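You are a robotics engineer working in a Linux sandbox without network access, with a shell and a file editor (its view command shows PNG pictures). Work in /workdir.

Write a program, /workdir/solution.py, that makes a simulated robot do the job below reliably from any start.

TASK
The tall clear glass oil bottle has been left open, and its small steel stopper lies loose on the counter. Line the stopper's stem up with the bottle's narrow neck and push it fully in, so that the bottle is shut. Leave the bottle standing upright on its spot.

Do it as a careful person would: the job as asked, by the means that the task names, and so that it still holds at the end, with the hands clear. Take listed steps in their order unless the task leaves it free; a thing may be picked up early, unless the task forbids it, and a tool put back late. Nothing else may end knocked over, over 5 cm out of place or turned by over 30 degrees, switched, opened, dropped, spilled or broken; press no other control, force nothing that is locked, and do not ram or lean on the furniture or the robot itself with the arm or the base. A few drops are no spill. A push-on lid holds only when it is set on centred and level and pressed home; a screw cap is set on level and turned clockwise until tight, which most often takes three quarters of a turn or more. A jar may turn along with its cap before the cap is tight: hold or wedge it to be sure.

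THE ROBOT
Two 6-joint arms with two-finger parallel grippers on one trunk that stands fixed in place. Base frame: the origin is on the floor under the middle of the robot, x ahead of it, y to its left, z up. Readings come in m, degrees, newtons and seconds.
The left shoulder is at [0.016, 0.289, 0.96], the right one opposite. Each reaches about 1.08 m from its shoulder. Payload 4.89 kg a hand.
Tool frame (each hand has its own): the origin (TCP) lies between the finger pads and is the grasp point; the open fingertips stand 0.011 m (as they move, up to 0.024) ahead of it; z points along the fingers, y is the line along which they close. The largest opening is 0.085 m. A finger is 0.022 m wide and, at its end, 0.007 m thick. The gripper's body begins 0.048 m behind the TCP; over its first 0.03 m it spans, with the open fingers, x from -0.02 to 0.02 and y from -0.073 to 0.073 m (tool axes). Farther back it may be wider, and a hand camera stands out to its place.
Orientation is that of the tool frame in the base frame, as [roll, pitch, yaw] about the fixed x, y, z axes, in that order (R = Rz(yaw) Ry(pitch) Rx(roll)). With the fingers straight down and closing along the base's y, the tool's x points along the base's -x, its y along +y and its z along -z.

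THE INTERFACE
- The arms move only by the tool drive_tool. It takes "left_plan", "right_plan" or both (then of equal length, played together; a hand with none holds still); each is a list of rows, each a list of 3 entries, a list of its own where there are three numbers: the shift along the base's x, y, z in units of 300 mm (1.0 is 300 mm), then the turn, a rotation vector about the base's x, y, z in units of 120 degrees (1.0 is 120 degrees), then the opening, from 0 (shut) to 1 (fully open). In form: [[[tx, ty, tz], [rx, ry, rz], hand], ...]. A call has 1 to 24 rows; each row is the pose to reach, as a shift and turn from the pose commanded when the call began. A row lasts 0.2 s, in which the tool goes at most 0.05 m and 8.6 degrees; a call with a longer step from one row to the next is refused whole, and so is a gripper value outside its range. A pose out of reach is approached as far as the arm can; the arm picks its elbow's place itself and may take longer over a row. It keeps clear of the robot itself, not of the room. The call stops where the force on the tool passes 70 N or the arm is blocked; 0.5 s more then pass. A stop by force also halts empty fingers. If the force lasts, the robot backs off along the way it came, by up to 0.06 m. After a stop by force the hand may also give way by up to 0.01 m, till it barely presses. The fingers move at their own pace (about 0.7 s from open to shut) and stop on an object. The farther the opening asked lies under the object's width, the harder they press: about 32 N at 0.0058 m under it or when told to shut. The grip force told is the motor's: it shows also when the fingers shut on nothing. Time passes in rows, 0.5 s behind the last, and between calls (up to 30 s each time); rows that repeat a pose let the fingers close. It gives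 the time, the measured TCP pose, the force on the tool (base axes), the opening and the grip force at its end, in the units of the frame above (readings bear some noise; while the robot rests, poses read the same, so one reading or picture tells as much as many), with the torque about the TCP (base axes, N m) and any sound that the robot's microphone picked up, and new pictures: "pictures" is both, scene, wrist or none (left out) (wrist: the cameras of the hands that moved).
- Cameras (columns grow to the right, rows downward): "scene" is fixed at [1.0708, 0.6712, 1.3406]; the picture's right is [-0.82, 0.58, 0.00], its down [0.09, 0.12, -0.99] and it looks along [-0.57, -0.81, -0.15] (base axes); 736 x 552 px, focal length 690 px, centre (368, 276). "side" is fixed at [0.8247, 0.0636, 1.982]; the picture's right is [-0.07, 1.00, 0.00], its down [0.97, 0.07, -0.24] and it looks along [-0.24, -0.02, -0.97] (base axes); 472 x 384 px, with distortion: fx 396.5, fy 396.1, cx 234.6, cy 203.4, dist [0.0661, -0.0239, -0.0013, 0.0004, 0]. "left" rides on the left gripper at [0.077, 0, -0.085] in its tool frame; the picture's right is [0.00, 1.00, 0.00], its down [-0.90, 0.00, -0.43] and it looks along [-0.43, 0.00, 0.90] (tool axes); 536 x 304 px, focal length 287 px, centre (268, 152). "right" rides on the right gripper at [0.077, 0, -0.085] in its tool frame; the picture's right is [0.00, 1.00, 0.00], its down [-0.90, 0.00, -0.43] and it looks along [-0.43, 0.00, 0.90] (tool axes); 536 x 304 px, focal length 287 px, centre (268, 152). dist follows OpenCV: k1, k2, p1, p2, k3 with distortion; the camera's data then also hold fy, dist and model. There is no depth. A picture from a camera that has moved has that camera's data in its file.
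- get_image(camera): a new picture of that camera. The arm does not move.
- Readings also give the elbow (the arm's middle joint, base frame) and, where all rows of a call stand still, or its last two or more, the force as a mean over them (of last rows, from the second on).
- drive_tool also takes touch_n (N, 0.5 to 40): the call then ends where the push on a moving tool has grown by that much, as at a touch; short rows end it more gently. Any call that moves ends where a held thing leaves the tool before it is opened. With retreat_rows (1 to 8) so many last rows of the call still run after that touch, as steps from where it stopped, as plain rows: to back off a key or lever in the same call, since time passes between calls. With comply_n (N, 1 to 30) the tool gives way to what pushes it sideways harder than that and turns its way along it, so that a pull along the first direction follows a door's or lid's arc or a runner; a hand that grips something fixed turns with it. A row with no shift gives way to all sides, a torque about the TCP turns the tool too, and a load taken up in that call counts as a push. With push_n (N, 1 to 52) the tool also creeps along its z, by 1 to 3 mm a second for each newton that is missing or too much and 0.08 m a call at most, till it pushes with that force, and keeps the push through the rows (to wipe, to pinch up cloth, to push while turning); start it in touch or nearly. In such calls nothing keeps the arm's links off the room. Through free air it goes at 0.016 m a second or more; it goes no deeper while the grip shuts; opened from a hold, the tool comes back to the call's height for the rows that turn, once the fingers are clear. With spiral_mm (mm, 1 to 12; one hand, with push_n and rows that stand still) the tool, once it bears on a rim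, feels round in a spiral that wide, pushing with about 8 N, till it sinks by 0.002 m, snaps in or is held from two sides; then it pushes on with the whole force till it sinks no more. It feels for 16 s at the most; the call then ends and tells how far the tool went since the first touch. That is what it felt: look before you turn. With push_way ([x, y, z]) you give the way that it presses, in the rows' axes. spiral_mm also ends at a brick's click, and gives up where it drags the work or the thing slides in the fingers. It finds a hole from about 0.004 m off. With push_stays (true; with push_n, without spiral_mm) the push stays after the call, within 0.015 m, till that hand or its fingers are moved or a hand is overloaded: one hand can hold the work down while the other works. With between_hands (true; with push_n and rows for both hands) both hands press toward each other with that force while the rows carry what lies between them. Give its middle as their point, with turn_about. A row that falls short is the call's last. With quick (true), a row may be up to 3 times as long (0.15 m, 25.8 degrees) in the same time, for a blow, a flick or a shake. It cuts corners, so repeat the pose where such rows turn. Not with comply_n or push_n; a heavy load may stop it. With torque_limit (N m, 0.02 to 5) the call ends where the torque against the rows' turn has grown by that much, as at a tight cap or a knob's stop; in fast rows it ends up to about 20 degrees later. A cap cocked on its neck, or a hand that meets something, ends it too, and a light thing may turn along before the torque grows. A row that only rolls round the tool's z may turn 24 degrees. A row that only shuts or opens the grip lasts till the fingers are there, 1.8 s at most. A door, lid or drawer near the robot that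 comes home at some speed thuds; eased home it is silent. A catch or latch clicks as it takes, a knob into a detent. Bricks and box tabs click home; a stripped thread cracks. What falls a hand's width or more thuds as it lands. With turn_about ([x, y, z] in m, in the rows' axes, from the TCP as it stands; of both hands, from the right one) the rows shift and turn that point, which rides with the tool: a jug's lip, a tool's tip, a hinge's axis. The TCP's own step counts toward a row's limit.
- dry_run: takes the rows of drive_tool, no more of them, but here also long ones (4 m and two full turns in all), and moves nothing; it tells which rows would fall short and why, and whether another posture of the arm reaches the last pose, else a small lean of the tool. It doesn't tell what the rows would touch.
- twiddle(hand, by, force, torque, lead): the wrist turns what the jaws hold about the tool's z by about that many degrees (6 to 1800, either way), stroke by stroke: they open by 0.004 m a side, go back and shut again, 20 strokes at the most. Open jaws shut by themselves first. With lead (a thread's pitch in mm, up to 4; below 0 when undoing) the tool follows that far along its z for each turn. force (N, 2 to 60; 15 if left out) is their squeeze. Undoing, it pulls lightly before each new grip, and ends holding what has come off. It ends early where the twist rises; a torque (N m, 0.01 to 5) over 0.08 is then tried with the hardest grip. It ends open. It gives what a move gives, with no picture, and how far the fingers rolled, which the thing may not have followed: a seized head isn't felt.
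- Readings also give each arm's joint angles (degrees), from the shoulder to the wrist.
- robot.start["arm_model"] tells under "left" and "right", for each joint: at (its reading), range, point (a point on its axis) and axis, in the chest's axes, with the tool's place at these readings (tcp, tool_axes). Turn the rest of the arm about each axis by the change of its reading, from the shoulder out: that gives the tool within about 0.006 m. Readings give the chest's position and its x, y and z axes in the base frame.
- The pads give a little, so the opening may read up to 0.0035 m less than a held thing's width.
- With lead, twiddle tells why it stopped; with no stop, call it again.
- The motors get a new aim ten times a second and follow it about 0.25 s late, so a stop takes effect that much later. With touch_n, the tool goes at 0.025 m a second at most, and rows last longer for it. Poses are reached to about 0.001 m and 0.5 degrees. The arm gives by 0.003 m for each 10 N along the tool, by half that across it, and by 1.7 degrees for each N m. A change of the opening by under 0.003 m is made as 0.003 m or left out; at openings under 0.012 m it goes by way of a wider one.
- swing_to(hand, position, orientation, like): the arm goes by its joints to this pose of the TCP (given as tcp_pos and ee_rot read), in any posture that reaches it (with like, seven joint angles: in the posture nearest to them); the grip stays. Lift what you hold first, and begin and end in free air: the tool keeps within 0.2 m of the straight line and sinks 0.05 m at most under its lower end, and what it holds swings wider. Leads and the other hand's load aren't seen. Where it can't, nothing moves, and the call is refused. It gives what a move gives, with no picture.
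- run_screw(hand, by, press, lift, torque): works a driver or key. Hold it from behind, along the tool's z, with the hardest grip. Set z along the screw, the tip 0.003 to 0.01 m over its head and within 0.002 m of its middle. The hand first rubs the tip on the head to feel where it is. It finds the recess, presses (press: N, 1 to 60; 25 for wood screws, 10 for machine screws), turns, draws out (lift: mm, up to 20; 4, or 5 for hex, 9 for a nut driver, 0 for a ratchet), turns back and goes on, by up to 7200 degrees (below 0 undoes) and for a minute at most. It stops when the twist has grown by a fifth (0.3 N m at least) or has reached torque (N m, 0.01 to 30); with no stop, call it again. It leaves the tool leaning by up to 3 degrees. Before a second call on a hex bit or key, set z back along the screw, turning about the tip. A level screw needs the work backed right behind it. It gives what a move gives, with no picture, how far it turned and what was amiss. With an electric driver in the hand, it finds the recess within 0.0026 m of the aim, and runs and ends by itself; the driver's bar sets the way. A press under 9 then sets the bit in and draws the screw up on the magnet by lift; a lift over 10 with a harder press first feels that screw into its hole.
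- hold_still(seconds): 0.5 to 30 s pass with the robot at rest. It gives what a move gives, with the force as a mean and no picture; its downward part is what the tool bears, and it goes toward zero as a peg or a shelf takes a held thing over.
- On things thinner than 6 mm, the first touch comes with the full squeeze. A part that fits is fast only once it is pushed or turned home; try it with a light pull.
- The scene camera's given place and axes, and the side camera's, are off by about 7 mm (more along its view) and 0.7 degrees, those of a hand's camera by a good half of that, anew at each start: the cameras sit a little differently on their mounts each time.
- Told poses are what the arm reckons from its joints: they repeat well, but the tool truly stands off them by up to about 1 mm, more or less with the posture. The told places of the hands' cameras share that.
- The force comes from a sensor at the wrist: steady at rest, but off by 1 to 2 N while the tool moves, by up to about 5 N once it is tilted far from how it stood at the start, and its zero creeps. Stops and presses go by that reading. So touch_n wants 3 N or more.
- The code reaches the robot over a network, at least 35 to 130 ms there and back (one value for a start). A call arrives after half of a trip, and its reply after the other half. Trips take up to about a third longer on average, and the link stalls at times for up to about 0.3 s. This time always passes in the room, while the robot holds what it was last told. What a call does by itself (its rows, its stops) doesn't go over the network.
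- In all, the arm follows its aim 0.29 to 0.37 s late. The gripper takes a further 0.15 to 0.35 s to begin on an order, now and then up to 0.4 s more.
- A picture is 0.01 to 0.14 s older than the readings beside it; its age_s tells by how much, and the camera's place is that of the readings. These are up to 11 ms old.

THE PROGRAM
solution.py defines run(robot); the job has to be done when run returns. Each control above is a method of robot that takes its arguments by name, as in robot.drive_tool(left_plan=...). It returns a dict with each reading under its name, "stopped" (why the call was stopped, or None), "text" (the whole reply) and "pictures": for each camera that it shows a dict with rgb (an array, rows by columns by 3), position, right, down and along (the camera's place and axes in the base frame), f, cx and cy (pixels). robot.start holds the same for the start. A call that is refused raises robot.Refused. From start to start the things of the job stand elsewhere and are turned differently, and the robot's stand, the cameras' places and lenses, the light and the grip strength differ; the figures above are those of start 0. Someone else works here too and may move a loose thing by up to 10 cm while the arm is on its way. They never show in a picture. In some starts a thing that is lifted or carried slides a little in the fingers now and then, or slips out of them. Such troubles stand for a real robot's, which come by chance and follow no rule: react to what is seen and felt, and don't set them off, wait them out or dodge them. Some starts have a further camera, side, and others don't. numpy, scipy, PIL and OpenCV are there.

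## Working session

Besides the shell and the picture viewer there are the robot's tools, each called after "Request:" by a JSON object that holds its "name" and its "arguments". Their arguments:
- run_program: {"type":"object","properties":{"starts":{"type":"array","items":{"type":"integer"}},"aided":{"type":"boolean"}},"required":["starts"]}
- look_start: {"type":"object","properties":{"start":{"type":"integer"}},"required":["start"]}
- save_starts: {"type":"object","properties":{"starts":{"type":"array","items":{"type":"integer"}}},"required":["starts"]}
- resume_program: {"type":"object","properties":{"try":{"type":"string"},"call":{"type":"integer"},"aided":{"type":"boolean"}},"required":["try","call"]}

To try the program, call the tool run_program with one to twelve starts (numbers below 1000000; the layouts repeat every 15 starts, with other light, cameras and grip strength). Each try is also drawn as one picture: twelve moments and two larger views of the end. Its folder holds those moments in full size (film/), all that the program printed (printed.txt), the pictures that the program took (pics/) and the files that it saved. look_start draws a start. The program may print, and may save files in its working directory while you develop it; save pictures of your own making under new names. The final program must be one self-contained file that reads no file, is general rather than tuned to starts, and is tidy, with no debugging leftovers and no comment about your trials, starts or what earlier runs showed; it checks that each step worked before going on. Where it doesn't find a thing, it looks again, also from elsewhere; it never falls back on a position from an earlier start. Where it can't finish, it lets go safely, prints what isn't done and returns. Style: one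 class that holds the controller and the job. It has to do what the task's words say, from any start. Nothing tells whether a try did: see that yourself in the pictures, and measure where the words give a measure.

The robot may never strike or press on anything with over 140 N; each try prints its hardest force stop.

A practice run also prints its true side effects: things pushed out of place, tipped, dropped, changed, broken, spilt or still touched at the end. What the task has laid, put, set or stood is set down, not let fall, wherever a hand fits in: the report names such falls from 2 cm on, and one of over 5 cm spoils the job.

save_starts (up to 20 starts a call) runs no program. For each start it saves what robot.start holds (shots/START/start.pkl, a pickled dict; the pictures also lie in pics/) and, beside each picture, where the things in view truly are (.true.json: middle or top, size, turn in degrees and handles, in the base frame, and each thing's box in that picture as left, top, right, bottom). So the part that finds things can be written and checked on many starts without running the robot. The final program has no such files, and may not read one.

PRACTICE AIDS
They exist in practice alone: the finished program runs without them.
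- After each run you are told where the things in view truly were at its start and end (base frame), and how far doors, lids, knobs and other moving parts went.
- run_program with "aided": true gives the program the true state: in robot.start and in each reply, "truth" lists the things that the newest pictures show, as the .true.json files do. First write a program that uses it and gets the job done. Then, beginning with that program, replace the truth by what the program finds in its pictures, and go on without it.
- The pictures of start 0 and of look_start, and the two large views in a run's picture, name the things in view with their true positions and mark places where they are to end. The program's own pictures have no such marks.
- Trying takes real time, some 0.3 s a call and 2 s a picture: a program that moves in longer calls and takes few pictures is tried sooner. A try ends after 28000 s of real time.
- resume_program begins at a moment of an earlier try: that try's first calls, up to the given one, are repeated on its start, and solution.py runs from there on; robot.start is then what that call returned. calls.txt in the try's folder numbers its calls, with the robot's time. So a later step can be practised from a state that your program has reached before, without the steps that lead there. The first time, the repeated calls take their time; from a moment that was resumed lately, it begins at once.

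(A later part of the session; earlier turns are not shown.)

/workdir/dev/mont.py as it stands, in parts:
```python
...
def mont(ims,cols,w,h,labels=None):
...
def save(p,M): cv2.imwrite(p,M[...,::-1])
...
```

View /workdir/dev/z.png

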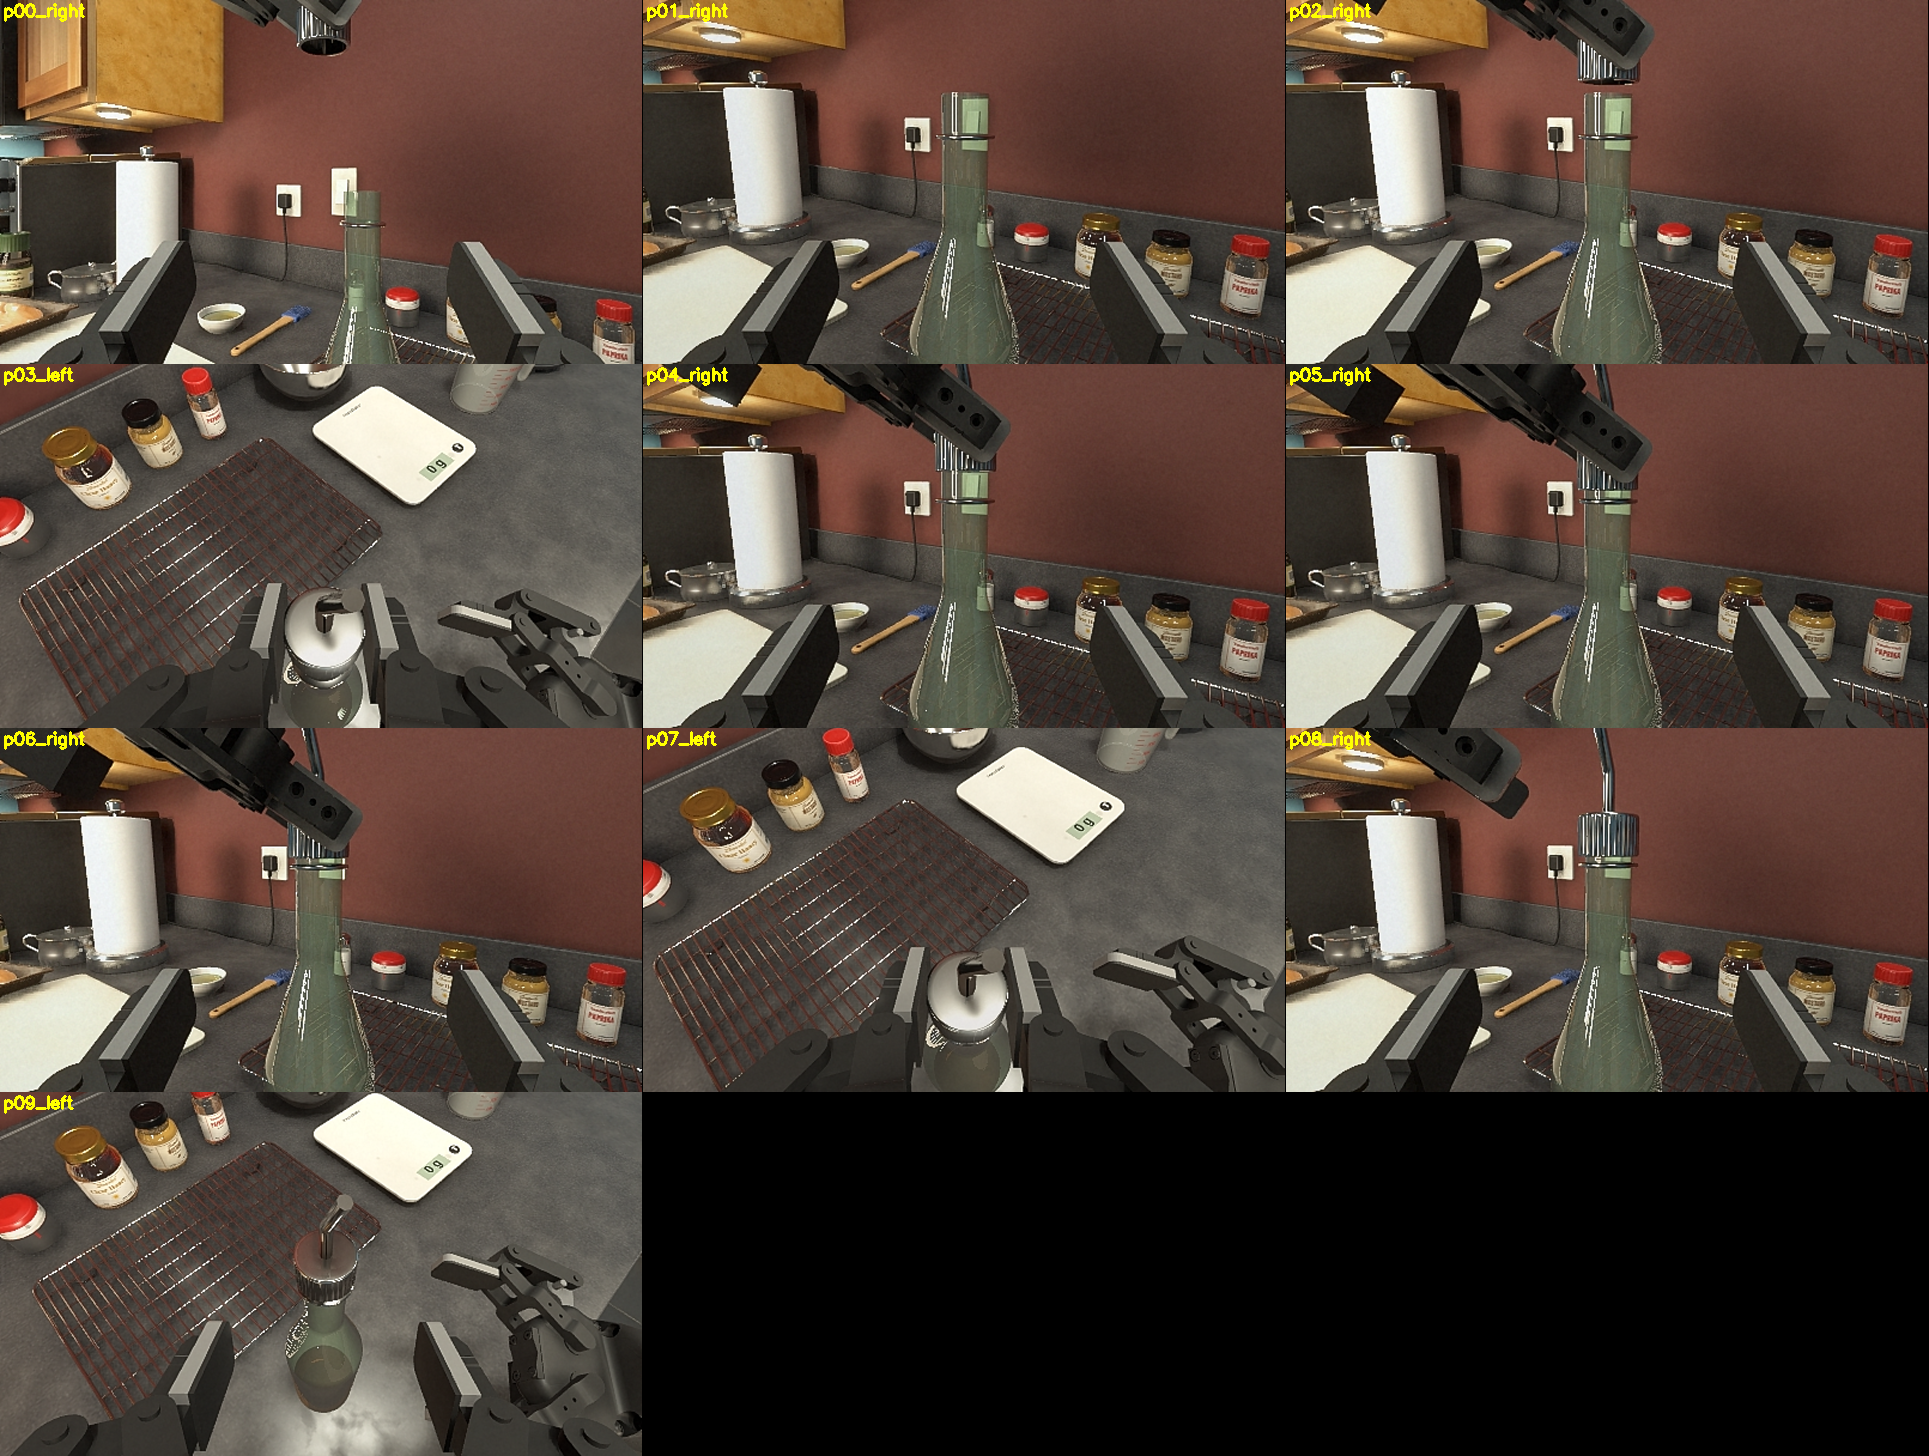

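View /workdir/dev/z2.png

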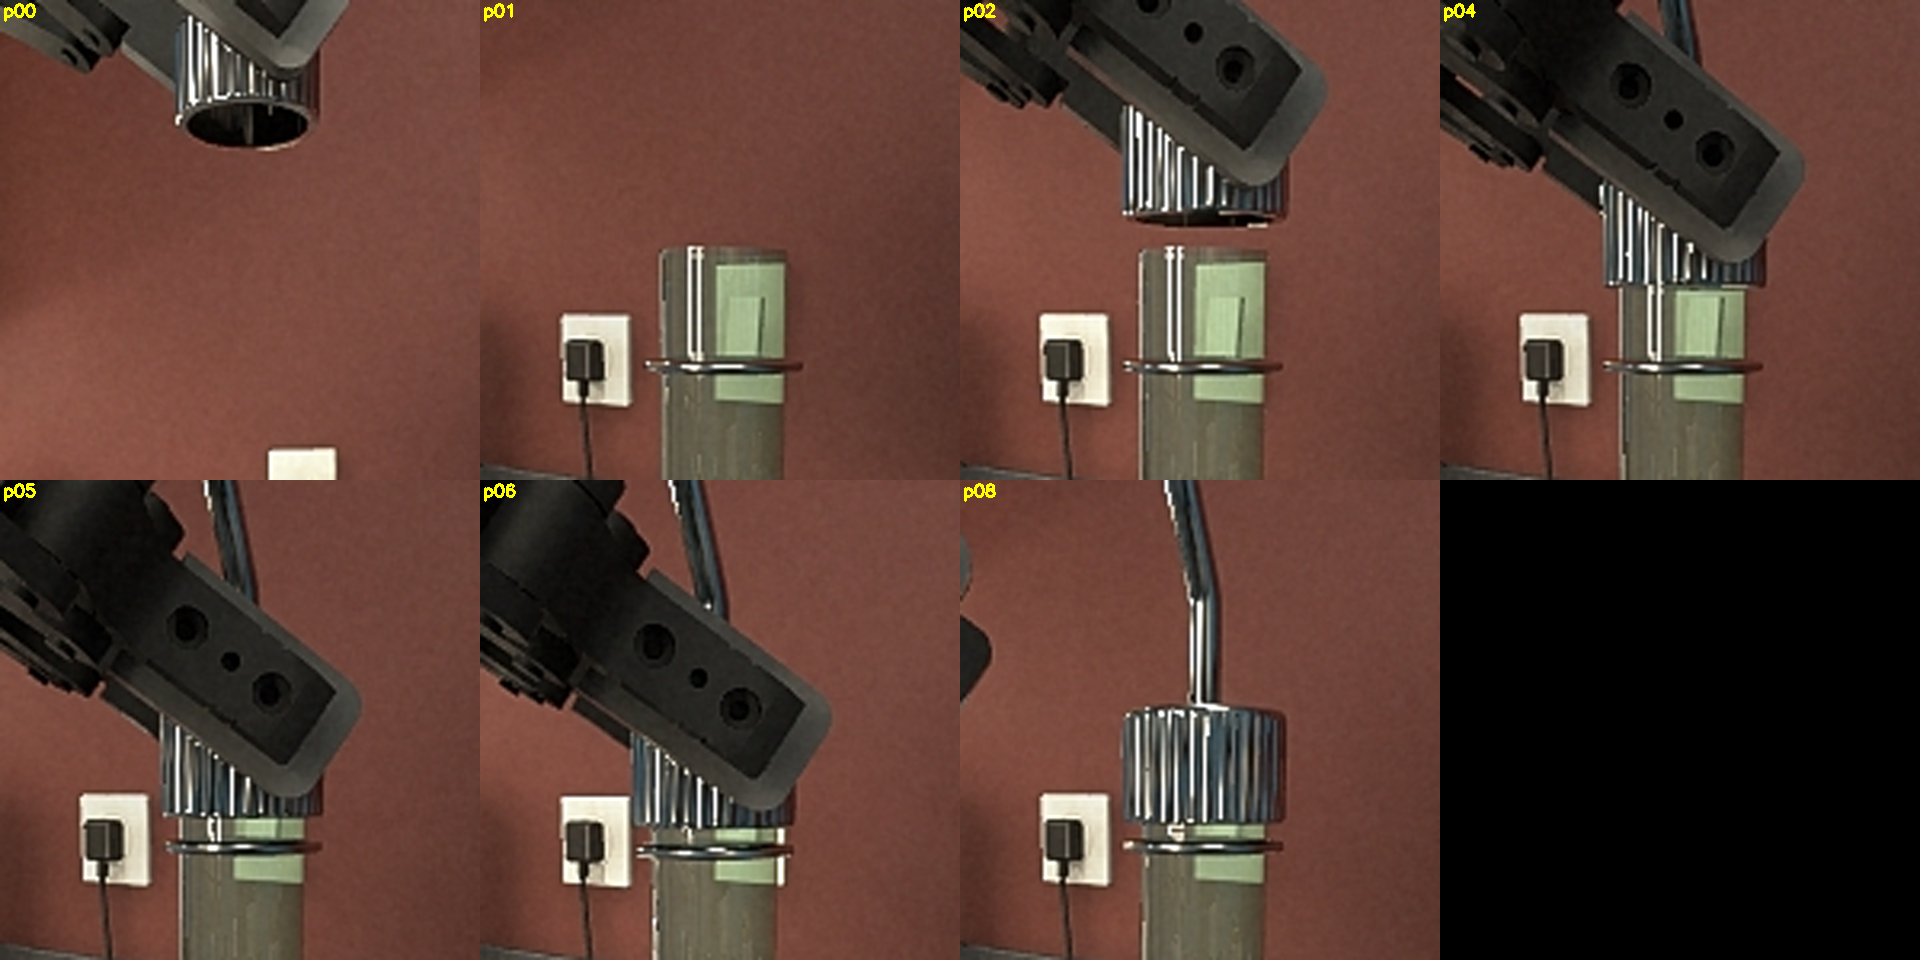

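```bash
cd /workdir; cat > dev/base1.py <<'E'
import numpy as np, pickle, cv2, json
from scipy.spatial.transform import Rotation as Rot

def tool(az,dip):
    a,d=np.radians(az),np.radians(dip)
    z=np.array([np.cos(d)*np.cos(a),np.cos(d)*np.sin(a),-np.sin(d)])
    x=np.array([np.sin(d)*np.cos(a),np.sin(d)*np.sin(a),np.cos(d)])
    return np.c_[x,np.cross(z,x),z]
def fwd(az): return np.array([np.cos(np.radians(az)),np.sin(np.radians(az)),0])
UP=np.array([0,0,1.])
class B:
    def __init__(s,robot):
        s.r=robot; s.st=robot.start; s.grip={h:min(1,s.st[h+'_width']/0.085) for h in('left','right')}; s.n=0
        s.cmd={h:s.pose(h) for h in('left','right')}; s.truth={}; s.log=open('log.txt','w')
    def pose(s,h):
        return np.array(s.st[h+'_tcp_pos']),Rot.from_euler('xyz',s.st[h+'_ee_rot'],degrees=True).as_matrix()
    def show(s,h,tag=''):
        t=s.st
        print(tag,h,t['time'],t[h+'_tcp_pos'],t[h+'_ee_rot'],'F',t[h+'_ft_force'],'w',t[h+'_width'],t[h+'_grip_force'],t['stopped'] or '',t.get('heard',''),file=s.log,flush=True)
    def swing(s,h,p,R,like):
        s.st=s.r.swing_to(hand=h,position=[float(v) for v in p],orientation=Rot.from_matrix(R).as_euler('xyz',degrees=True).tolist(),like=like)
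        s.cmd[h]=(np.array(p,float),R); s.show(h,'swing')
    def move(s,h,p,R=None,grip=None,step=0.035,**kw):
        p0,R0=s.cmd[h]
        if R is None: R=R0
        if grip is not None: s.grip[h]=grip
        d=np.asarray(p)-p0; w=Rot.from_matrix(R@R0.T).as_rotvec(degrees=True)
        n=int(max(1,np.ceil(np.linalg.norm(d)/step),np.ceil(np.linalg.norm(w)/6)))
        s.cmd[h]=(np.array(p,float),R)
        for a in range(0,n,24):
            rows=[[(d*(i-a)/n/0.3).tolist(),(w*(i-a)/n/120).tolist(),s.grip[h]] for i in range(a+1,min(n,a+24)+1)]
            s.st=s.r.drive_tool(**{h+'_plan':rows},**kw)
            if s.st['stopped']: s.cmd[h]=s.pose(h); break
        s.show(h,'move')
        return not s.st['stopped']
    def shift(s,h,d,**kw): return s.move(h,s.cmd[h][0]+d,**kw)
    def pic(s,c,tag=''):
        r=s.r.get_image(camera=c); p=r['pictures'][c]
        for t in r.get('truth',[]): s.truth[t['name']]=t
        st={k:v for k,v in s.st.items() if k not in('pictures','arm_model')}; st.update({k:v for k,v in r.items() if k!='pictures'})
        pickle.dump((p,st),open(f'p{s.n:02d}_{tag}_{c}.pkl','wb')); s.n+=1
        print('pic',tag,[(t['name'],t['centre'],t['yaw'],t['tilt']) for t in r.get('truth',[]) if 'bottle' in t['name']],file=s.log,flush=True)
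        return p
    def cap(s): return np.array(s.truth['oil bottle stopper']['centre'])
    def bottle(s): return np.array(s.truth['glass oil bottle']['centre'])
    def view(s,h,target,az,dip,dist,up=0.0):
        R=tool(az,dip); along=R@np.array([-0.43,0,0.9027])
        return np.array(target)-dist*along+up*UP-R@np.array([0.077,0,-0.085]),R
E
cat > dev/e4.py <<'E'
def run(robot):
    b=B(robot)
    b.swing('right',[0.50,-0.25,1.15],tool(35,-10),[-25,-20,0,130,50,-35,15]); b.pic('right','survey')
    b.swing('left',[0.60,0.25,1.27],tool(-35,25),[-15,-10,0,110,150,50,160]); b.pic('left','survey')
    R=tool(-45,35); f=fwd(-45)
    b.move('left',[0.70,0.07,1.10],R); b.pic('left','search')
    b.move('left',b.cap()*[1,1,0]+[0,0,0.9385]-0.10*R[:,2]+[0,0,0.01],R); b.pic('left','near')
    G=b.cap()*[1,1,0]+[0,0,0.9385]-0.006*f
    b.move('left',G-0.05*R[:,2]+[0,0,0.005],R,grip=0.75); b.pic('left','close')
    G=b.cap()*[1,1,0]+[0,0,0.937]-0.006*f
    b.move('left',G,R,step=0.015); b.pic('left','at')
    b.move('left',G,grip=0.0); b.pic('left','grip')
    def inhand():
        p,Rt=b.pose('left'); t=b.truth['oil bottle stopper']
        print(((b.cap()-p)@np.c_[f,np.cross(UP,f),UP]*1000).round(1).tolist(),t['yaw'],t['tilt'],end=' | ')
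    inhand()
    def lost():
        print('LOST',b.st['time'],b.st['left_tcp_pos'])
        b.move('left',[0.70,0.07,1.25],R,grip=1.0); b.pic('left','lost')
        for c in robot.start['pictures']:
            if c in('side','scene'): b.pic(c,'lost')
        b.move('left',[0.70,0.07,1.10],R); b.pic('left','lost')
        print(b.truth['oil bottle stopper'])
    for i in range(3):
        if not b.shift('left',[0,0,0.10],step=0.02): return lost()
        b.pic('left','lift'); inhand()
    T=b.bottle()*[1,1,0]+[0,0,1.182]
    H=T-0.006*f+[0,0,0.023]
    if not b.move('left',H+[0,0,0.025],step=0.02): return lost()
    b.pic('left','hover'); inhand()
    for az in (10,55):
        b.move('right',*b.view('right',T,az,-25,0.19,-0.012)); b.pic('right','align')
    T=b.bottle()*[1,1,0]+[0,0,1.182]
    b.shift('left',(T-b.cap())*[1,1,0]+[0,0,-0.018]); b.pic('right','low')
    b.shift('left',[0,0,-0.035],step=0.004,touch_n=20)
    print(b.st['stopped'],b.st['text'][-200:] if 'heard' in b.st['text'] else '',b.st.get('heard'))
    b.pic('right','pressed')
    b.shift('left',[0,0,0],grip=0.75)
    b.shift('left',-0.08*R[:,2]); b.pic('right','done'); b.pic('left','done')
E
cat dev/base1.py dev/e4.py > solution.py
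```

```text
(no output)
```

Request:
{"name": "run_program", "arguments": {"starts": [1,2,3,4], "aided": true}}

```text
start 1: the program ran to its end; ended at 35 s after 34 calls; force stops 0; side effects: none; picture: runs/006_start1/film.png
truly, at the start (base frame, m): glass oil bottle middle [0.95, 0.02, 1.048], turned -42.0 degrees
truly, at the end (base frame, m): glass oil bottle middle [0.95, 0.02, 1.048], turned -42.0 degrees; oil bottle stopper middle [0.95, 0.02, 1.197], turned -90.0 degrees; kitchen scale tare button middle [1.049, -0.285, 0.933], slid to -0.0 (shut 0.0, open 0.002); cooling rack middle [1.155, 0.11, 0.923], turned -90.0 degrees; kitchen scale middle [1.135, -0.23, 0.923], turned -90.0 degrees
truly, parts that move: cutlery drawer slides from 0 (shut) to 420 (open) mm: 0 at the start, 0 to 0 on the way, 0 at the end; kitchen scale tare button slides from 0 (shut) to 2 (open) mm: -0 at the start, -0 to -0 on the way, -0 at the end; linen drawer slides from 0 (shut) to 420 (open) mm: 0 at the start, 0 to 0 on the way, 0 at the end
[6.4, -0.4, 8.8] -90.0 0 | [6.2, -0.2, 8.4] -90.0 0 | [5.8, -0.0, 8.4] -90.0 0 | [6.9, 0.0, 8.7] -90.0 0 | [6.3, -0.6, 8.4] -90.0 0 | None .3878, 1.255]
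left joints allow a turn about the tool's z of: [330.0, -10.0]
chest position: [-0.0004, -0.0001, 0.96]
chest axes: [[1.0, 0.0, 0.0005], [0.0, 1.0, 0.0], [-0.0005, 0.0, 1.0]]
heard: snap snap

start 2: the program ran to its end; ended at 41 s after 34 calls; force stops 0; side effects: none; picture: runs/006_start2/film.png
truly, at the start (base frame, m): glass oil bottle middle [0.877, 0.16, 1.048], turned 86.0 degrees
truly, at the end (base frame, m): glass oil bottle middle [0.877, 0.16, 1.048], turned 86.0 degrees; oil bottle stopper middle [0.877, 0.16, 1.197], turned -90.0 degrees; cooling rack middle [1.105, 0.11, 0.923], turned -90.0 degrees; cutlery drawer middle [0.915, 0.07, 0.743], slid to 0.0 (shut 0.0, open 0.42)
truly, parts that move: cutlery drawer slides from 0 (shut) to 420 (open) mm: 0 at the start, 0 to 0 on the way, 0 at the end; kitchen scale tare button slides from 0 (shut) to 2 (open) mm: -0 at the start, -0 to -0 on the way, -0 at the end
[6.3, -0.1, 9.2] -90.0 0 | [6.0, -0.2, 9.2] -90.0 0 | [6.1, 0.1, 8.8] -90.0 0 | [6.4, -0.4, 9.1] -90.0 0 | [5.6, 0.4, 8.7] -90.0 0 | stopped in row 9 (left hand): the force on the tool changed by as much as was asked; the commanded pose now lies on the row's line, as far along as the tool got  0.0], [-0.0001, 0.0, 1.0]]
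heard: snap
stopped in row 9 (left hand): the force on the tool changed by as much as was asked; the commanded pose now lies on the row's line, as far along as the tool got snap

start 3: the program ran to its end; ended at 40 s after 34 calls; force stops 0; side effects: none; picture: runs/006_start3/film.png
truly, at the start (base frame, m): glass oil bottle middle [0.915, 0.135, 1.048], turned 110.0 degrees
truly, at the end (base frame, m): glass oil bottle middle [0.915, 0.135, 1.048], turned 110.0 degrees; oil bottle stopper middle [0.915, 0.135, 1.197], turned -90.0 degrees; cooling rack middle [1.155, 0.11, 0.923], turned -90.0 degrees; cutlery drawer middle [0.965, 0.07, 0.743], slid to 0.0 (shut 0.0, open 0.42); kitchen scale tare button middle [1.049, -0.285, 0.933], slid to -0.0 (shut 0.0, open 0.002)
truly, parts that move: cutlery drawer slides from 0 (shut) to 420 (open) mm: 0 at the start, 0 to 0 on the way, 0 at the end; kitchen scale tare button slides from 0 (shut) to 2 (open) mm: -0 at the start, -0 to -0 on the way, -0 at the end; linen drawer slides from 0 (shut) to 420 (open) mm: 0 at the start, 0 to 0 on the way, 0 at the end
[5.7, 0.5, 9.2] -90.0 0 | [5.9, 0.3, 9.1] -90.0 0 | [6.2, -0.1, 8.8] -90.0 0 | [5.9, -0.0, 9.0] -90.0 0 | [5.3, 0.5, 8.3] -90.0 0 | None 1.246]
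left joints allow a turn about the tool's z of: [320.0, -20.0]
chest position: [-0.0005, -0.0002, 0.96]
chest axes: [[1.0, 0.0, 0.0005], [0.0, 1.0, 0.0001], [-0.0005, -0.0001, 1.0]]
heard: snap snap

start 4: the program ran to its end; ended at 40 s after 34 calls; force stops 0; side effects: none; picture: runs/006_start4/film.png
truly, at the start (base frame, m): glass oil bottle middle [0.923, 0.187, 1.048], turned -172.0 degrees
truly, at the end (base frame, m): glass oil bottle middle [0.923, 0.187, 1.048], turned -172.0 degrees; oil bottle stopper middle [0.923, 0.187, 1.197], turned -90.0 degrees; cooling rack middle [1.155, 0.11, 0.923], turned -90.0 degrees
truly, parts that move: cutlery drawer slides from 0 (shut) to 420 (open) mm: 0 at the start, 0 to 0 on the way, 0 at the end; kitchen scale tare button slides from 0 (shut) to 2 (open) mm: -0 at the start, -0 to -0 on the way, -0 at the end; linen drawer slides from 0 (shut) to 420 (open) mm: 0 at the start, 0 to 0 on the way, 0 at the end
[6.4, 0.0, 9.1] -90.0 0 | [6.4, 0.6, 9.1] -90.0 0 | [6.6, 0.4, 9.0] -90.0 0 | [6.0, -0.1, 9.2] -90.0 0 | [6.2, 0.1, 9.2] -90.0 0 | None , 1.218]
left joints allow a turn about the tool's z of: [320.0, -20.0]
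chest position: [-0.0005, 0.0, 0.9599]
chest axes: [[1.0, 0.0, 0.0005], [0.0, 1.0, 0.0001], [-0.0005, -0.0001, 1.0]]
heard: snap snap
```

```bash
cd /workdir; sed -i "s/    print(b.st\['stopped'\],b.st\['text'\].*/    print(b.st.get('heard'))/" dev/e4.py; sed -i "s/print(((b.cap()-p)@np.c_\[f,np.cross(UP,f),UP\]\*1000).round(1).tolist(),t\['yaw'\],t\['tilt'\],end=' | ')/print(*((b.cap()-p)@np.c_[f,np.cross(UP,f),UP]*1000).round().astype(int),t['tilt'],end='|')/" dev/e4.py; cat dev/base1.py dev/e4.py > solution.py
```

```text
(no output)
```

Request:
{"name": "run_program", "arguments": {"starts": [5,6,7,8,9,10,11,12,13,14,0,45], "aided": true}}

```text
start 5: the program ran to its end; ended at 28 s after 26 calls; force stops 0; side effects: oil bottle/cap on the floor; picture: runs/007_start5/film.png
truly, at the start (base frame, m): glass oil bottle middle [0.874, 0.131, 1.048], turned 130.0 degrees
truly, at the end (base frame, m): glass oil bottle middle [0.874, 0.131, 1.048], turned 130.0 degrees; cutlery drawer middle [0.915, 0.07, 0.743], slid to 0.0 (shut 0.0, open 0.42); cooling rack middle [1.105, 0.11, 0.923], turned -90.0 degrees
truly, parts that move: cutlery drawer slides from 0 (shut) to 420 (open) mm: 0 at the start, 0 to 0 on the way, 0 at the end; kitchen scale tare button slides from 0 (shut) to 2 (open) mm: -0 at the start, -0 to -0 on the way, -0 at the end
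6 0 9 0|6 0 9 0|6 0 9 0|6 0 9 0|LOST 24.3 [0.8589, 0.044, 1.2335]
{'name': 'oil bottle stopper', 'centre': [0.85, -0.07, 1.246], 'size': [0.03, 0.03, 0.063], 'yaw': -90.0, 'tilt': 0, 'foot_top_z': [1.214, 1.277]}

start 6: the program ran to its end; ended at 38 s after 34 calls; force stops 0; side effects: none; picture: runs/007_start6/film.png
truly, at the start (base frame, m): glass oil bottle middle [0.927, 0.078, 1.048], turned -116.0 degrees
truly, at the end (base frame, m): glass oil bottle middle [0.927, 0.078, 1.048], turned -116.0 degrees; oil bottle stopper middle [0.927, 0.078, 1.197], turned -90.0 degrees; cooling rack middle [1.155, 0.06, 0.923], turned -90.0 degrees; cutlery drawer middle [0.965, 0.02, 0.743], slid to 0.0 (shut 0.0, open 0.42); kitchen scale tare button middle [1.049, -0.335, 0.933], slid to -0.0 (shut 0.0, open 0.002); kitchen scale middle [1.135, -0.28, 0.923], turned -90.0 degrees
truly, parts that move: cutlery drawer slides from 0 (shut) to 420 (open) mm: 0 at the start, 0 to 0 on the way, 0 at the end; kitchen scale tare button slides from 0 (shut) to 2 (open) mm: -0 at the start, -0 to -0 on the way, -0 at the end; linen drawer slides from 0 (shut) to 420 (open) mm: 0 at the start, 0 to 0 on the way, 0 at the end
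6 1 8 0|6 0 8 0|7 0 8 0|7 0 8 0|6 0 8 0|snap

start 7: the program ran to its end; ended at 25 s after 25 calls; force stops 0; side effects: none; picture: runs/007_start7/film.png
truly, at the start (base frame, m): glass oil bottle middle [0.892, 0.182, 1.048], turned -16.0 degrees
truly, at the end (base frame, m): glass oil bottle middle [0.892, 0.182, 1.048], turned -16.0 degrees; oil bottle stopper middle [0.928, 0.011, 0.928], turned -155.0 degrees; cutlery drawer middle [0.915, 0.07, 0.743], slid to 0.0 (shut 0.0, open 0.42); cooling rack middle [1.105, 0.11, 0.923], turned -90.0 degrees
truly, parts that move: cutlery drawer slides from 0 (shut) to 420 (open) mm: 0 at the start, 0 to 0 on the way, 0 at the end; kitchen scale tare button slides from 0 (shut) to 2 (open) mm: -0 at the start, -0 to -0 on the way, -0 at the end
6 0 9 0|6 0 9 0|6 0 8 0|LOST 20.6 [0.8453, -0.0652, 1.1961]
{'name': 'oil bottle stopper', 'centre': [0.928, 0.011, 0.928], 'size': [0.03, 0.03, 0.063], 'yaw': -155.0, 'tilt': 95, 'foot_top_z': [0.908, 0.948]}

start 8: the program ran to its end; ended at 40 s after 34 calls; force stops 0; side effects: none; picture: runs/007_start8/film.png
truly, at the start (base frame, m): glass oil bottle middle [0.868, 0.06, 1.048], turned 160.0 degrees
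truly, at the end (base frame, m): glass oil bottle middle [0.868, 0.06, 1.048], turned 160.0 degrees; oil bottle stopper middle [0.868, 0.06, 1.197], turned -90.0 degrees; cooling rack middle [1.105, 0.11, 0.923], turned -90.0 degrees; kitchen scale tare button middle [0.999, -0.285, 0.933], slid to -0.0 (shut 0.0, open 0.002); kitchen scale middle [1.085, -0.23, 0.923], turned -90.0 degrees; cutlery drawer middle [0.915, 0.07, 0.743], slid to 0.0 (shut 0.0, open 0.42)
truly, parts that move: cutlery drawer slides from 0 (shut) to 420 (open) mm: 0 at the start, 0 to 0 on the way, 0 at the end; kitchen scale tare button slides from 0 (shut) to 2 (open) mm: -0 at the start, -0 to -0 on the way, -0 at the end; linen drawer slides from 0 (shut) to 420 (open) mm: 0 at the start, 0 to 0 on the way, 0 at the end
6 0 9 0|6 0 9 0|6 0 9 0|5 1 9 0|6 1 8 0|snap

start 9: the program ran to its end; ended at 41 s after 34 calls; force stops 0; side effects: none; picture: runs/007_start9/film.png
truly, at the start (base frame, m): glass oil bottle middle [0.952, 0.051, 1.048], turned -59.0 degrees
truly, at the end (base frame, m): glass oil bottle middle [0.952, 0.051, 1.048], turned -59.0 degrees; oil bottle stopper middle [0.952, 0.051, 1.197], turned -90.0 degrees; cooling rack middle [1.155, 0.11, 0.923], turned -90.0 degrees; kitchen scale tare button middle [1.049, -0.285, 0.933], slid to -0.0 (shut 0.0, open 0.002); kitchen scale middle [1.135, -0.23, 0.923], turned -90.0 degrees
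truly, parts that move: cutlery drawer slides from 0 (shut) to 420 (open) mm: 0 at the start, 0 to 0 on the way, 0 at the end; kitchen scale tare button slides from 0 (shut) to 2 (open) mm: -0 at the start, -0 to -0 on the way, -0 at the end; linen drawer slides from 0 (shut) to 420 (open) mm: 0 at the start, 0 to 0 on the way, 0 at the end
6 0 9 0|6 0 9 0|6 0 9 0|6 0 8 0|7 0 8 0|snap

start 10: the program ran to its end; ended at 39 s after 34 calls; force stops 0; side effects: none; picture: runs/007_start10/film.png
truly, at the start (base frame, m): glass oil bottle middle [0.933, 0.002, 1.048], turned 110.0 degrees
truly, at the end (base frame, m): glass oil bottle middle [0.933, 0.002, 1.048], turned 110.0 degrees; oil bottle stopper middle [0.933, 0.002, 1.197], turned -90.0 degrees; cooling rack middle [1.155, 0.06, 0.923], turned -90.0 degrees; kitchen scale tare button middle [1.049, -0.335, 0.933], slid to -0.0 (shut 0.0, open 0.002); kitchen scale middle [1.135, -0.28, 0.923], turned -90.0 degrees; cutlery drawer middle [0.965, 0.02, 0.743], slid to 0.0 (shut 0.0, open 0.42)
truly, parts that move: cutlery drawer slides from 0 (shut) to 420 (open) mm: 0 at the start, 0 to 0 on the way, 0 at the end; kitchen scale tare button slides from 0 (shut) to 2 (open) mm: -0 at the start, -0 to -0 on the way, -0 at the end; linen drawer slides from 0 (shut) to 420 (open) mm: 0 at the start, 0 to 0 on the way, 0 at the end
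6 0 9 0|6 0 8 0|6 0 9 0|6 0 10 0|6 0 9 0|snap

start 11: the program ran to its end; ended at 37 s after 34 calls; force stops 0; side effects: none; picture: runs/007_start11/film.png
truly, at the start (base frame, m): glass oil bottle middle [0.979, 0.01, 1.048], turned -87.0 degrees
truly, at the end (base frame, m): glass oil bottle middle [0.979, 0.01, 1.048], turned -87.0 degrees; oil bottle stopper middle [0.979, 0.01, 1.197], turned -90.0 degrees; kitchen scale tare button middle [1.049, -0.285, 0.933], slid to -0.0 (shut 0.0, open 0.002); kitchen scale middle [1.135, -0.23, 0.923], turned -90.0 degrees; cooling rack middle [1.155, 0.11, 0.923], turned -90.0 degrees; cutlery drawer middle [0.965, 0.07, 0.743], slid to 0.0 (shut 0.0, open 0.42); measuring jug middle [1.1, -0.44, 0.976], turned -120.0 degrees; lid middle [1.365, -0.04, 1.008], turned -90.0 degrees
truly, parts that move: cutlery drawer slides from 0 (shut) to 420 (open) mm: 0 at the start, 0 to 0 on the way, 0 at the end; kitchen scale tare button slides from 0 (shut) to 2 (open) mm: -0 at the start, -0 to -0 on the way, -0 at the end; linen drawer slides from 0 (shut) to 420 (open) mm: 0 at the start, 0 to 0 on the way, 0 at the end
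6 0 9 0|6 0 9 0|6 0 9 0|6 0 9 0|6 0 9 0|snap

start 12: the program ran to its end; ended at 39 s after 34 calls; force stops 0; side effects: none; picture: runs/007_start12/film.png
truly, at the start (base frame, m): glass oil bottle middle [0.905, 0.188, 1.048], turned 83.0 degrees
truly, at the end (base frame, m): glass oil bottle middle [0.905, 0.188, 1.048], turned 83.0 degrees; oil bottle stopper middle [0.905, 0.188, 1.197], turned -90.0 degrees; cooling rack middle [1.105, 0.11, 0.923], turned -90.0 degrees; cutlery drawer middle [0.915, 0.07, 0.743], slid to 0.0 (shut 0.0, open 0.42)
truly, parts that move: cutlery drawer slides from 0 (shut) to 420 (open) mm: 0 at the start, 0 to 0 on the way, 0 at the end; kitchen scale tare button slides from 0 (shut) to 2 (open) mm: -0 at the start, -0 to -0 on the way, -0 at the end
6 0 9 0|6 0 9 0|6 0 9 0|6 0 9 0|7 0 9 0|snap

start 13: the program ran to its end; ended at 37 s after 34 calls; force stops 0; side effects: none; picture: runs/007_start13/film.png
truly, at the start (base frame, m): glass oil bottle middle [0.938, 0.022, 1.048], turned 90.0 degrees
truly, at the end (base frame, m): glass oil bottle middle [0.943, 0.022, 1.048], turned 94.0 degrees; oil bottle stopper middle [0.943, 0.022, 1.197], turned -90.0 degrees; kitchen scale tare button middle [1.049, -0.285, 0.933], slid to -0.0 (shut 0.0, open 0.002); cooling rack middle [1.155, 0.11, 0.923], turned -90.0 degrees; kitchen scale middle [1.135, -0.23, 0.923], turned -90.0 degrees; cutlery drawer middle [0.965, 0.07, 0.743], slid to 0.0 (shut 0.0, open 0.42)
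truly, parts that move: cutlery drawer slides from 0 (shut) to 420 (open) mm: 0 at the start, 0 to 0 on the way, 0 at the end; kitchen scale tare button slides from 0 (shut) to 2 (open) mm: -0 at the start, -0 to -0 on the way, -0 at the end; linen drawer slides from 0 (shut) to 420 (open) mm: 0 at the start, 0 to 0 on the way, 0 at the end
6 0 9 0|6 0 9 0|6 0 9 0|6 0 9 0|6 0 9 0|snap

start 14: the program ran to its end; ended at 40 s after 34 calls; force stops 0; side effects: none; picture: runs/007_start14/film.png
truly, at the start (base frame, m): glass oil bottle middle [0.891, 0.068, 1.048], turned 17.0 degrees
truly, at the end (base frame, m): glass oil bottle middle [0.891, 0.068, 1.048], turned 17.0 degrees; oil bottle stopper middle [0.891, 0.068, 1.197], turned -90.0 degrees; cooling rack middle [1.105, 0.11, 0.923], turned -90.0 degrees; kitchen scale tare button middle [0.999, -0.285, 0.933], slid to -0.0 (shut 0.0, open 0.002); kitchen scale middle [1.085, -0.23, 0.923], turned -90.0 degrees; cutlery drawer middle [0.915, 0.07, 0.743], slid to 0.0 (shut 0.0, open 0.42)
truly, parts that move: cutlery drawer slides from 0 (shut) to 420 (open) mm: 0 at the start, 0 to 0 on the way, 0 at the end; kitchen scale tare button slides from 0 (shut) to 2 (open) mm: -0 at the start, -0 to -0 on the way, -0 at the end
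6 3 9 0|6 3 9 0|6 3 9 0|7 3 10 0|6 3 9 0|snap

start 0: the program ran to its end; ended at 26 s after 25 calls; force stops 0; side effects: oil bottle/cap on the floor; picture: runs/007_start0/film.png
truly, at the start (base frame, m): glass oil bottle middle [0.887, 0.124, 1.048], turned 52.0 degrees
truly, at the end (base frame, m): glass oil bottle middle [0.887, 0.124, 1.048], turned 52.0 degrees; cutlery drawer middle [0.915, 0.07, 0.743], slid to 0.0 (shut 0.0, open 0.42); cooling rack middle [1.105, 0.11, 0.923], turned -90.0 degrees
truly, parts that move: cutlery drawer slides from 0 (shut) to 420 (open) mm: 0 at the start, 0 to 0 on the way, 0 at the end; kitchen scale tare button slides from 0 (shut) to 2 (open) mm: -0 at the start, -0 to -0 on the way, -0 at the end
6 0 9 0|6 0 8 0|6 0 8 0|LOST 22.3 [0.846, -0.0655, 1.2365]
{'name': 'oil bottle stopper', 'centre': [0.851, -0.07, 1.145], 'size': [0.03, 0.03, 0.063], 'yaw': -90.0, 'tilt': 0, 'foot_top_z': [1.114, 1.177]}

start 45: the program ran to its end; ended at 38 s after 34 calls; force stops 0; side effects: none; picture: runs/007_start45/film.png
truly, at the start (base frame, m): glass oil bottle middle [0.887, 0.124, 1.048], turned 52.0 degrees
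truly, at the end (base frame, m): glass oil bottle middle [0.887, 0.124, 1.048], turned 52.0 degrees; oil bottle stopper middle [0.887, 0.124, 1.197], turned -90.0 degrees; cooling rack middle [1.105, 0.11, 0.923], turned -90.0 degrees; kitchen scale tare button middle [0.999, -0.285, 0.933], slid to -0.0 (shut 0.0, open 0.002); kitchen scale middle [1.085, -0.23, 0.923], turned -90.0 degrees
truly, parts that move: cutlery drawer slides from 0 (shut) to 420 (open) mm: 0 at the start, 0 to 0 on the way, 0 at the end; kitchen scale tare button slides from 0 (shut) to 2 (open) mm: -0 at the start, -0 to -0 on the way, -0 at the end
7 -1 9 0|6 -2 9 0|6 -1 9 0|6 -1 9 0|6 -2 9 0|snap
```

```bash
cd /workdir; python3 - <<'E'
import sys; sys.path.insert(0,'dev')
from mont import *
import glob
ims=[];L=[]
for pat in ['runs/004_start0/p0[0-6]_left.pkl','runs/007_start45/p0[5-9]*_left.pkl runs/007_start45/p10*_left.pkl runs/007_start45/p1[2-9]_done_left.pkl','runs/007_start14/p0[4-9]*_left.pkl runs/007_start14/p10*_left.pkl']:
    fs=sum([sorted(glob.glob(p)) for p in pat.split()],[])[:7]
    for f in fs:
        ims.append(pickle.load(open(f,'rb'))[0]['rgb'][165:285,208:328]); L.append(f.split('/')[1][4:]+f.split('/')[2][:9])
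    while len(ims)%7: ims.append(ims[-1]*0);L.append('')
save('dev/z.png',mont(ims,7,280,280,L))
E
grep -h -A3 -B1 'left the tool' runs/007_start{0,5,7}/log.txt | cut -c1-200; cat runs/007_start13/log.txt | cut -c1-170 | sed -n '1,40p' | grep -v '^pic' | tail -9;  grep '^pic' runs/007_start13/log.txt | cut -c1-140
```

```text
pic lift [('glass oil bottle', [0.887, 0.124, 1.048], 52.0, 0), ('oil bottle stopper', [0.851, -0.07, 1.145], -90.0, 0)]
move left 22.3 [0.846, -0.0655, 1.2365] [-179.9, -54.8, -45.1] F [-1.1, 0.5, 1.8] w 0.0 26.6 stopped in row 6 (left hand): the held thing left the tool; the commanded pose is now the measured one thud
move left 24.2 [0.7, 0.0693, 1.2497] [-179.9, -55.1, -44.9] F [-1.6, 0.7, 2.2] w 0.0848 0.1  thud, thud
pic lost [('glass oil bottle', [0.887, 0.124, 1.048], 52.0, 0)]
pic lost [('glass oil bottle', [0.887, 0.124, 1.048], 52.0, 0)]
--
pic lift [('glass oil bottle', [0.874, 0.131, 1.048], 130.0, 0), ('oil bottle stopper', [0.85, -0.07, 1.246], -90.0, 0)]
move left 24.3 [0.8589, 0.044, 1.2335] [179.9, -55.0, -44.9] F [-1.1, -0.1, 0.1] w 0.0 16.5 stopped in row 7 (left hand): the held thing left the tool; the commanded pose is now the measured one thud
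move left 26.1 [0.6994, 0.0705, 1.25] [180.0, -55.0, -44.7] F [-0.9, 0.5, -0.1] w 0.0851 0.0  thud
pic lost [('glass oil bottle', [0.874, 0.131, 1.048], 130.0, 0)]
pic lost [('glass oil bottle', [0.874, 0.131, 1.048], 130.0, 0)]
--
pic lift [('glass oil bottle', [0.892, 0.182, 1.048], -16.0, 0), ('oil bottle stopper', [0.85, -0.07, 1.146], -90.0, 0)]
move left 20.6 [0.8453, -0.0652, 1.1961] [179.9, -54.8, -44.7] F [-0.4, 0.2, 1.8] w 0.0 32.8 stopped in row 4 (left hand): the held thing left the tool; the commanded pose is now the measured one thud
move left 22.6 [0.7001, 0.0698, 1.2496] [180.0, -54.9, -45.1] F [-0.4, 0.0, 1.8] w 0.0851 0.0  
pic lost [('glass oil bottle', [0.892, 0.182, 1.048], -16.0, 0), ('oil bottle stopper', [0.928, 0.011, 0.928], -155.0, 95)]
pic lost [('glass oil bottle', [0.892, 0.182, 1.048], -16.0, 0), ('oil bottle stopper', [0.928, 0.011, 0.928], -155.0, 95)]
move left 19.8 [0.8952, -0.0655, 1.1368] [-179.7, -54.9, -45.2] F [-2.3, -1.8, 1.0] w 0.0291 40.3  
move left 21.8 [0.8958, -0.0659, 1.2371] [-179.7, -54.9, -45.2] F [-1.8, -2.1, 1.2] w 0.0291 39.9  
move left 23.8 [0.9385, 0.026, 1.2304] [-179.7, -54.9, -45.2] F [-2.3, -2.0, 1.2] w 0.0291 39.7  
move right 27.1 [0.8637, 0.0081, 1.137] [-0.2, -65.1, -169.8] F [-5.1, -1.0, -6.4] w 0.0852 0.0  
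move right 29.6 [0.8969, -0.0444, 1.1378] [0.0, -65.2, -125.1] F [-5.0, 1.3, -4.9] w 0.0852 0.1  
move left 30.6 [0.9388, 0.0262, 1.2125] [-179.7, -54.9, -45.2] F [-2.4, -2.0, 1.6] w 0.0291 39.4  
move left 33.1 [0.937, 0.0268, 1.1887] [-179.3, -55.5, -45.6] F [-1.4, -1.9, 20.0] w 0.0291 40.1  snap
move left 35.1 [0.9371, 0.0269, 1.188] [-179.3, -55.5, -45.6] F [-1.9, -1.6, 1.2] w 0.0639 0.1  
move left 36.4 [0.8929, 0.0722, 1.2227] [180.0, -55.0, -45.0] F [-2.0, -1.9, 0.9] w 0.0639 0.0  
pic survey [('glass oil bottle', [0.938, 0.022, 1.048], 90.0, 0)]
pic survey [('glass oil bottle', [0.938, 0.022, 1.048], 90.0, 0)]
pic search [('glass oil bottle', [0.938, 0.022, 1.048], 90.0, 0), ('oil bottle stopper', [0.9, -0.07, 0.946], -90.0, 0)]
pic near [('glass oil bottle', [0.938, 0.022, 1.048], 90.0, 0), ('oil bottle stopper', [0.9, -0.07, 0.946], -90.0, 0)]
pic close [('glass oil bottle', [0.938, 0.022, 1.048], 90.0, 0), ('oil bottle stopper', [0.9, -0.07, 0.946], -90.0, 0)]
pic at [('glass oil bottle', [0.943, 0.022, 1.048], 94.0, 0), ('oil bottle stopper', [0.9, -0.07, 0.946], -90.0, 0)]
pic grip [('glass oil bottle', [0.943, 0.022, 1.048], 94.0, 0), ('oil bottle stopper', [0.9, -0.07, 0.946], -90.0, 0)]
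pic lift [('glass oil bottle', [0.943, 0.022, 1.048], 94.0, 0), ('oil bottle stopper', [0.9, -0.07, 1.046], -90.0, 0)]
pic lift [('glass oil bottle', [0.943, 0.022, 1.048], 94.0, 0), ('oil bottle stopper', [0.899, -0.07, 1.146], -90.0, 0)]
pic lift [('glass oil bottle', [0.943, 0.022, 1.048], 94.0, 0), ('oil bottle stopper', [0.9, -0.07, 1.246], -90.0, 0)]
pic hover [('glass oil bottle', [0.943, 0.022, 1.048], 94.0, 0), ('oil bottle stopper', [0.943, 0.022, 1.239], -90.0, 0)]
pic align [('glass oil bottle', [0.943, 0.022, 1.048], 94.0, 0), ('oil bottle stopper', [0.943, 0.022, 1.239], -90.0, 0)]
pic align [('glass oil bottle', [0.943, 0.022, 1.048], 94.0, 0), ('oil bottle stopper', [0.943, 0.022, 1.239], -90.0, 0)]
pic low [('glass oil bottle', [0.943, 0.022, 1.048], 94.0, 0), ('oil bottle stopper', [0.943, 0.022, 1.221], -90.0, 0)]
pic pressed [('glass oil bottle', [0.942, 0.022, 1.048], 94.0, 0), ('oil bottle stopper', [0.941, 0.023, 1.197], -90.0, 0)]
pic done [('glass oil bottle', [0.943, 0.022, 1.048], 94.0, 0), ('oil bottle stopper', [0.943, 0.022, 1.197], -90.0, 0)]
pic done [('glass oil bottle', [0.943, 0.022, 1.048], 94.0, 0), ('oil bottle stopper', [0.943, 0.022, 1.197], -90.0, 0)]
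```

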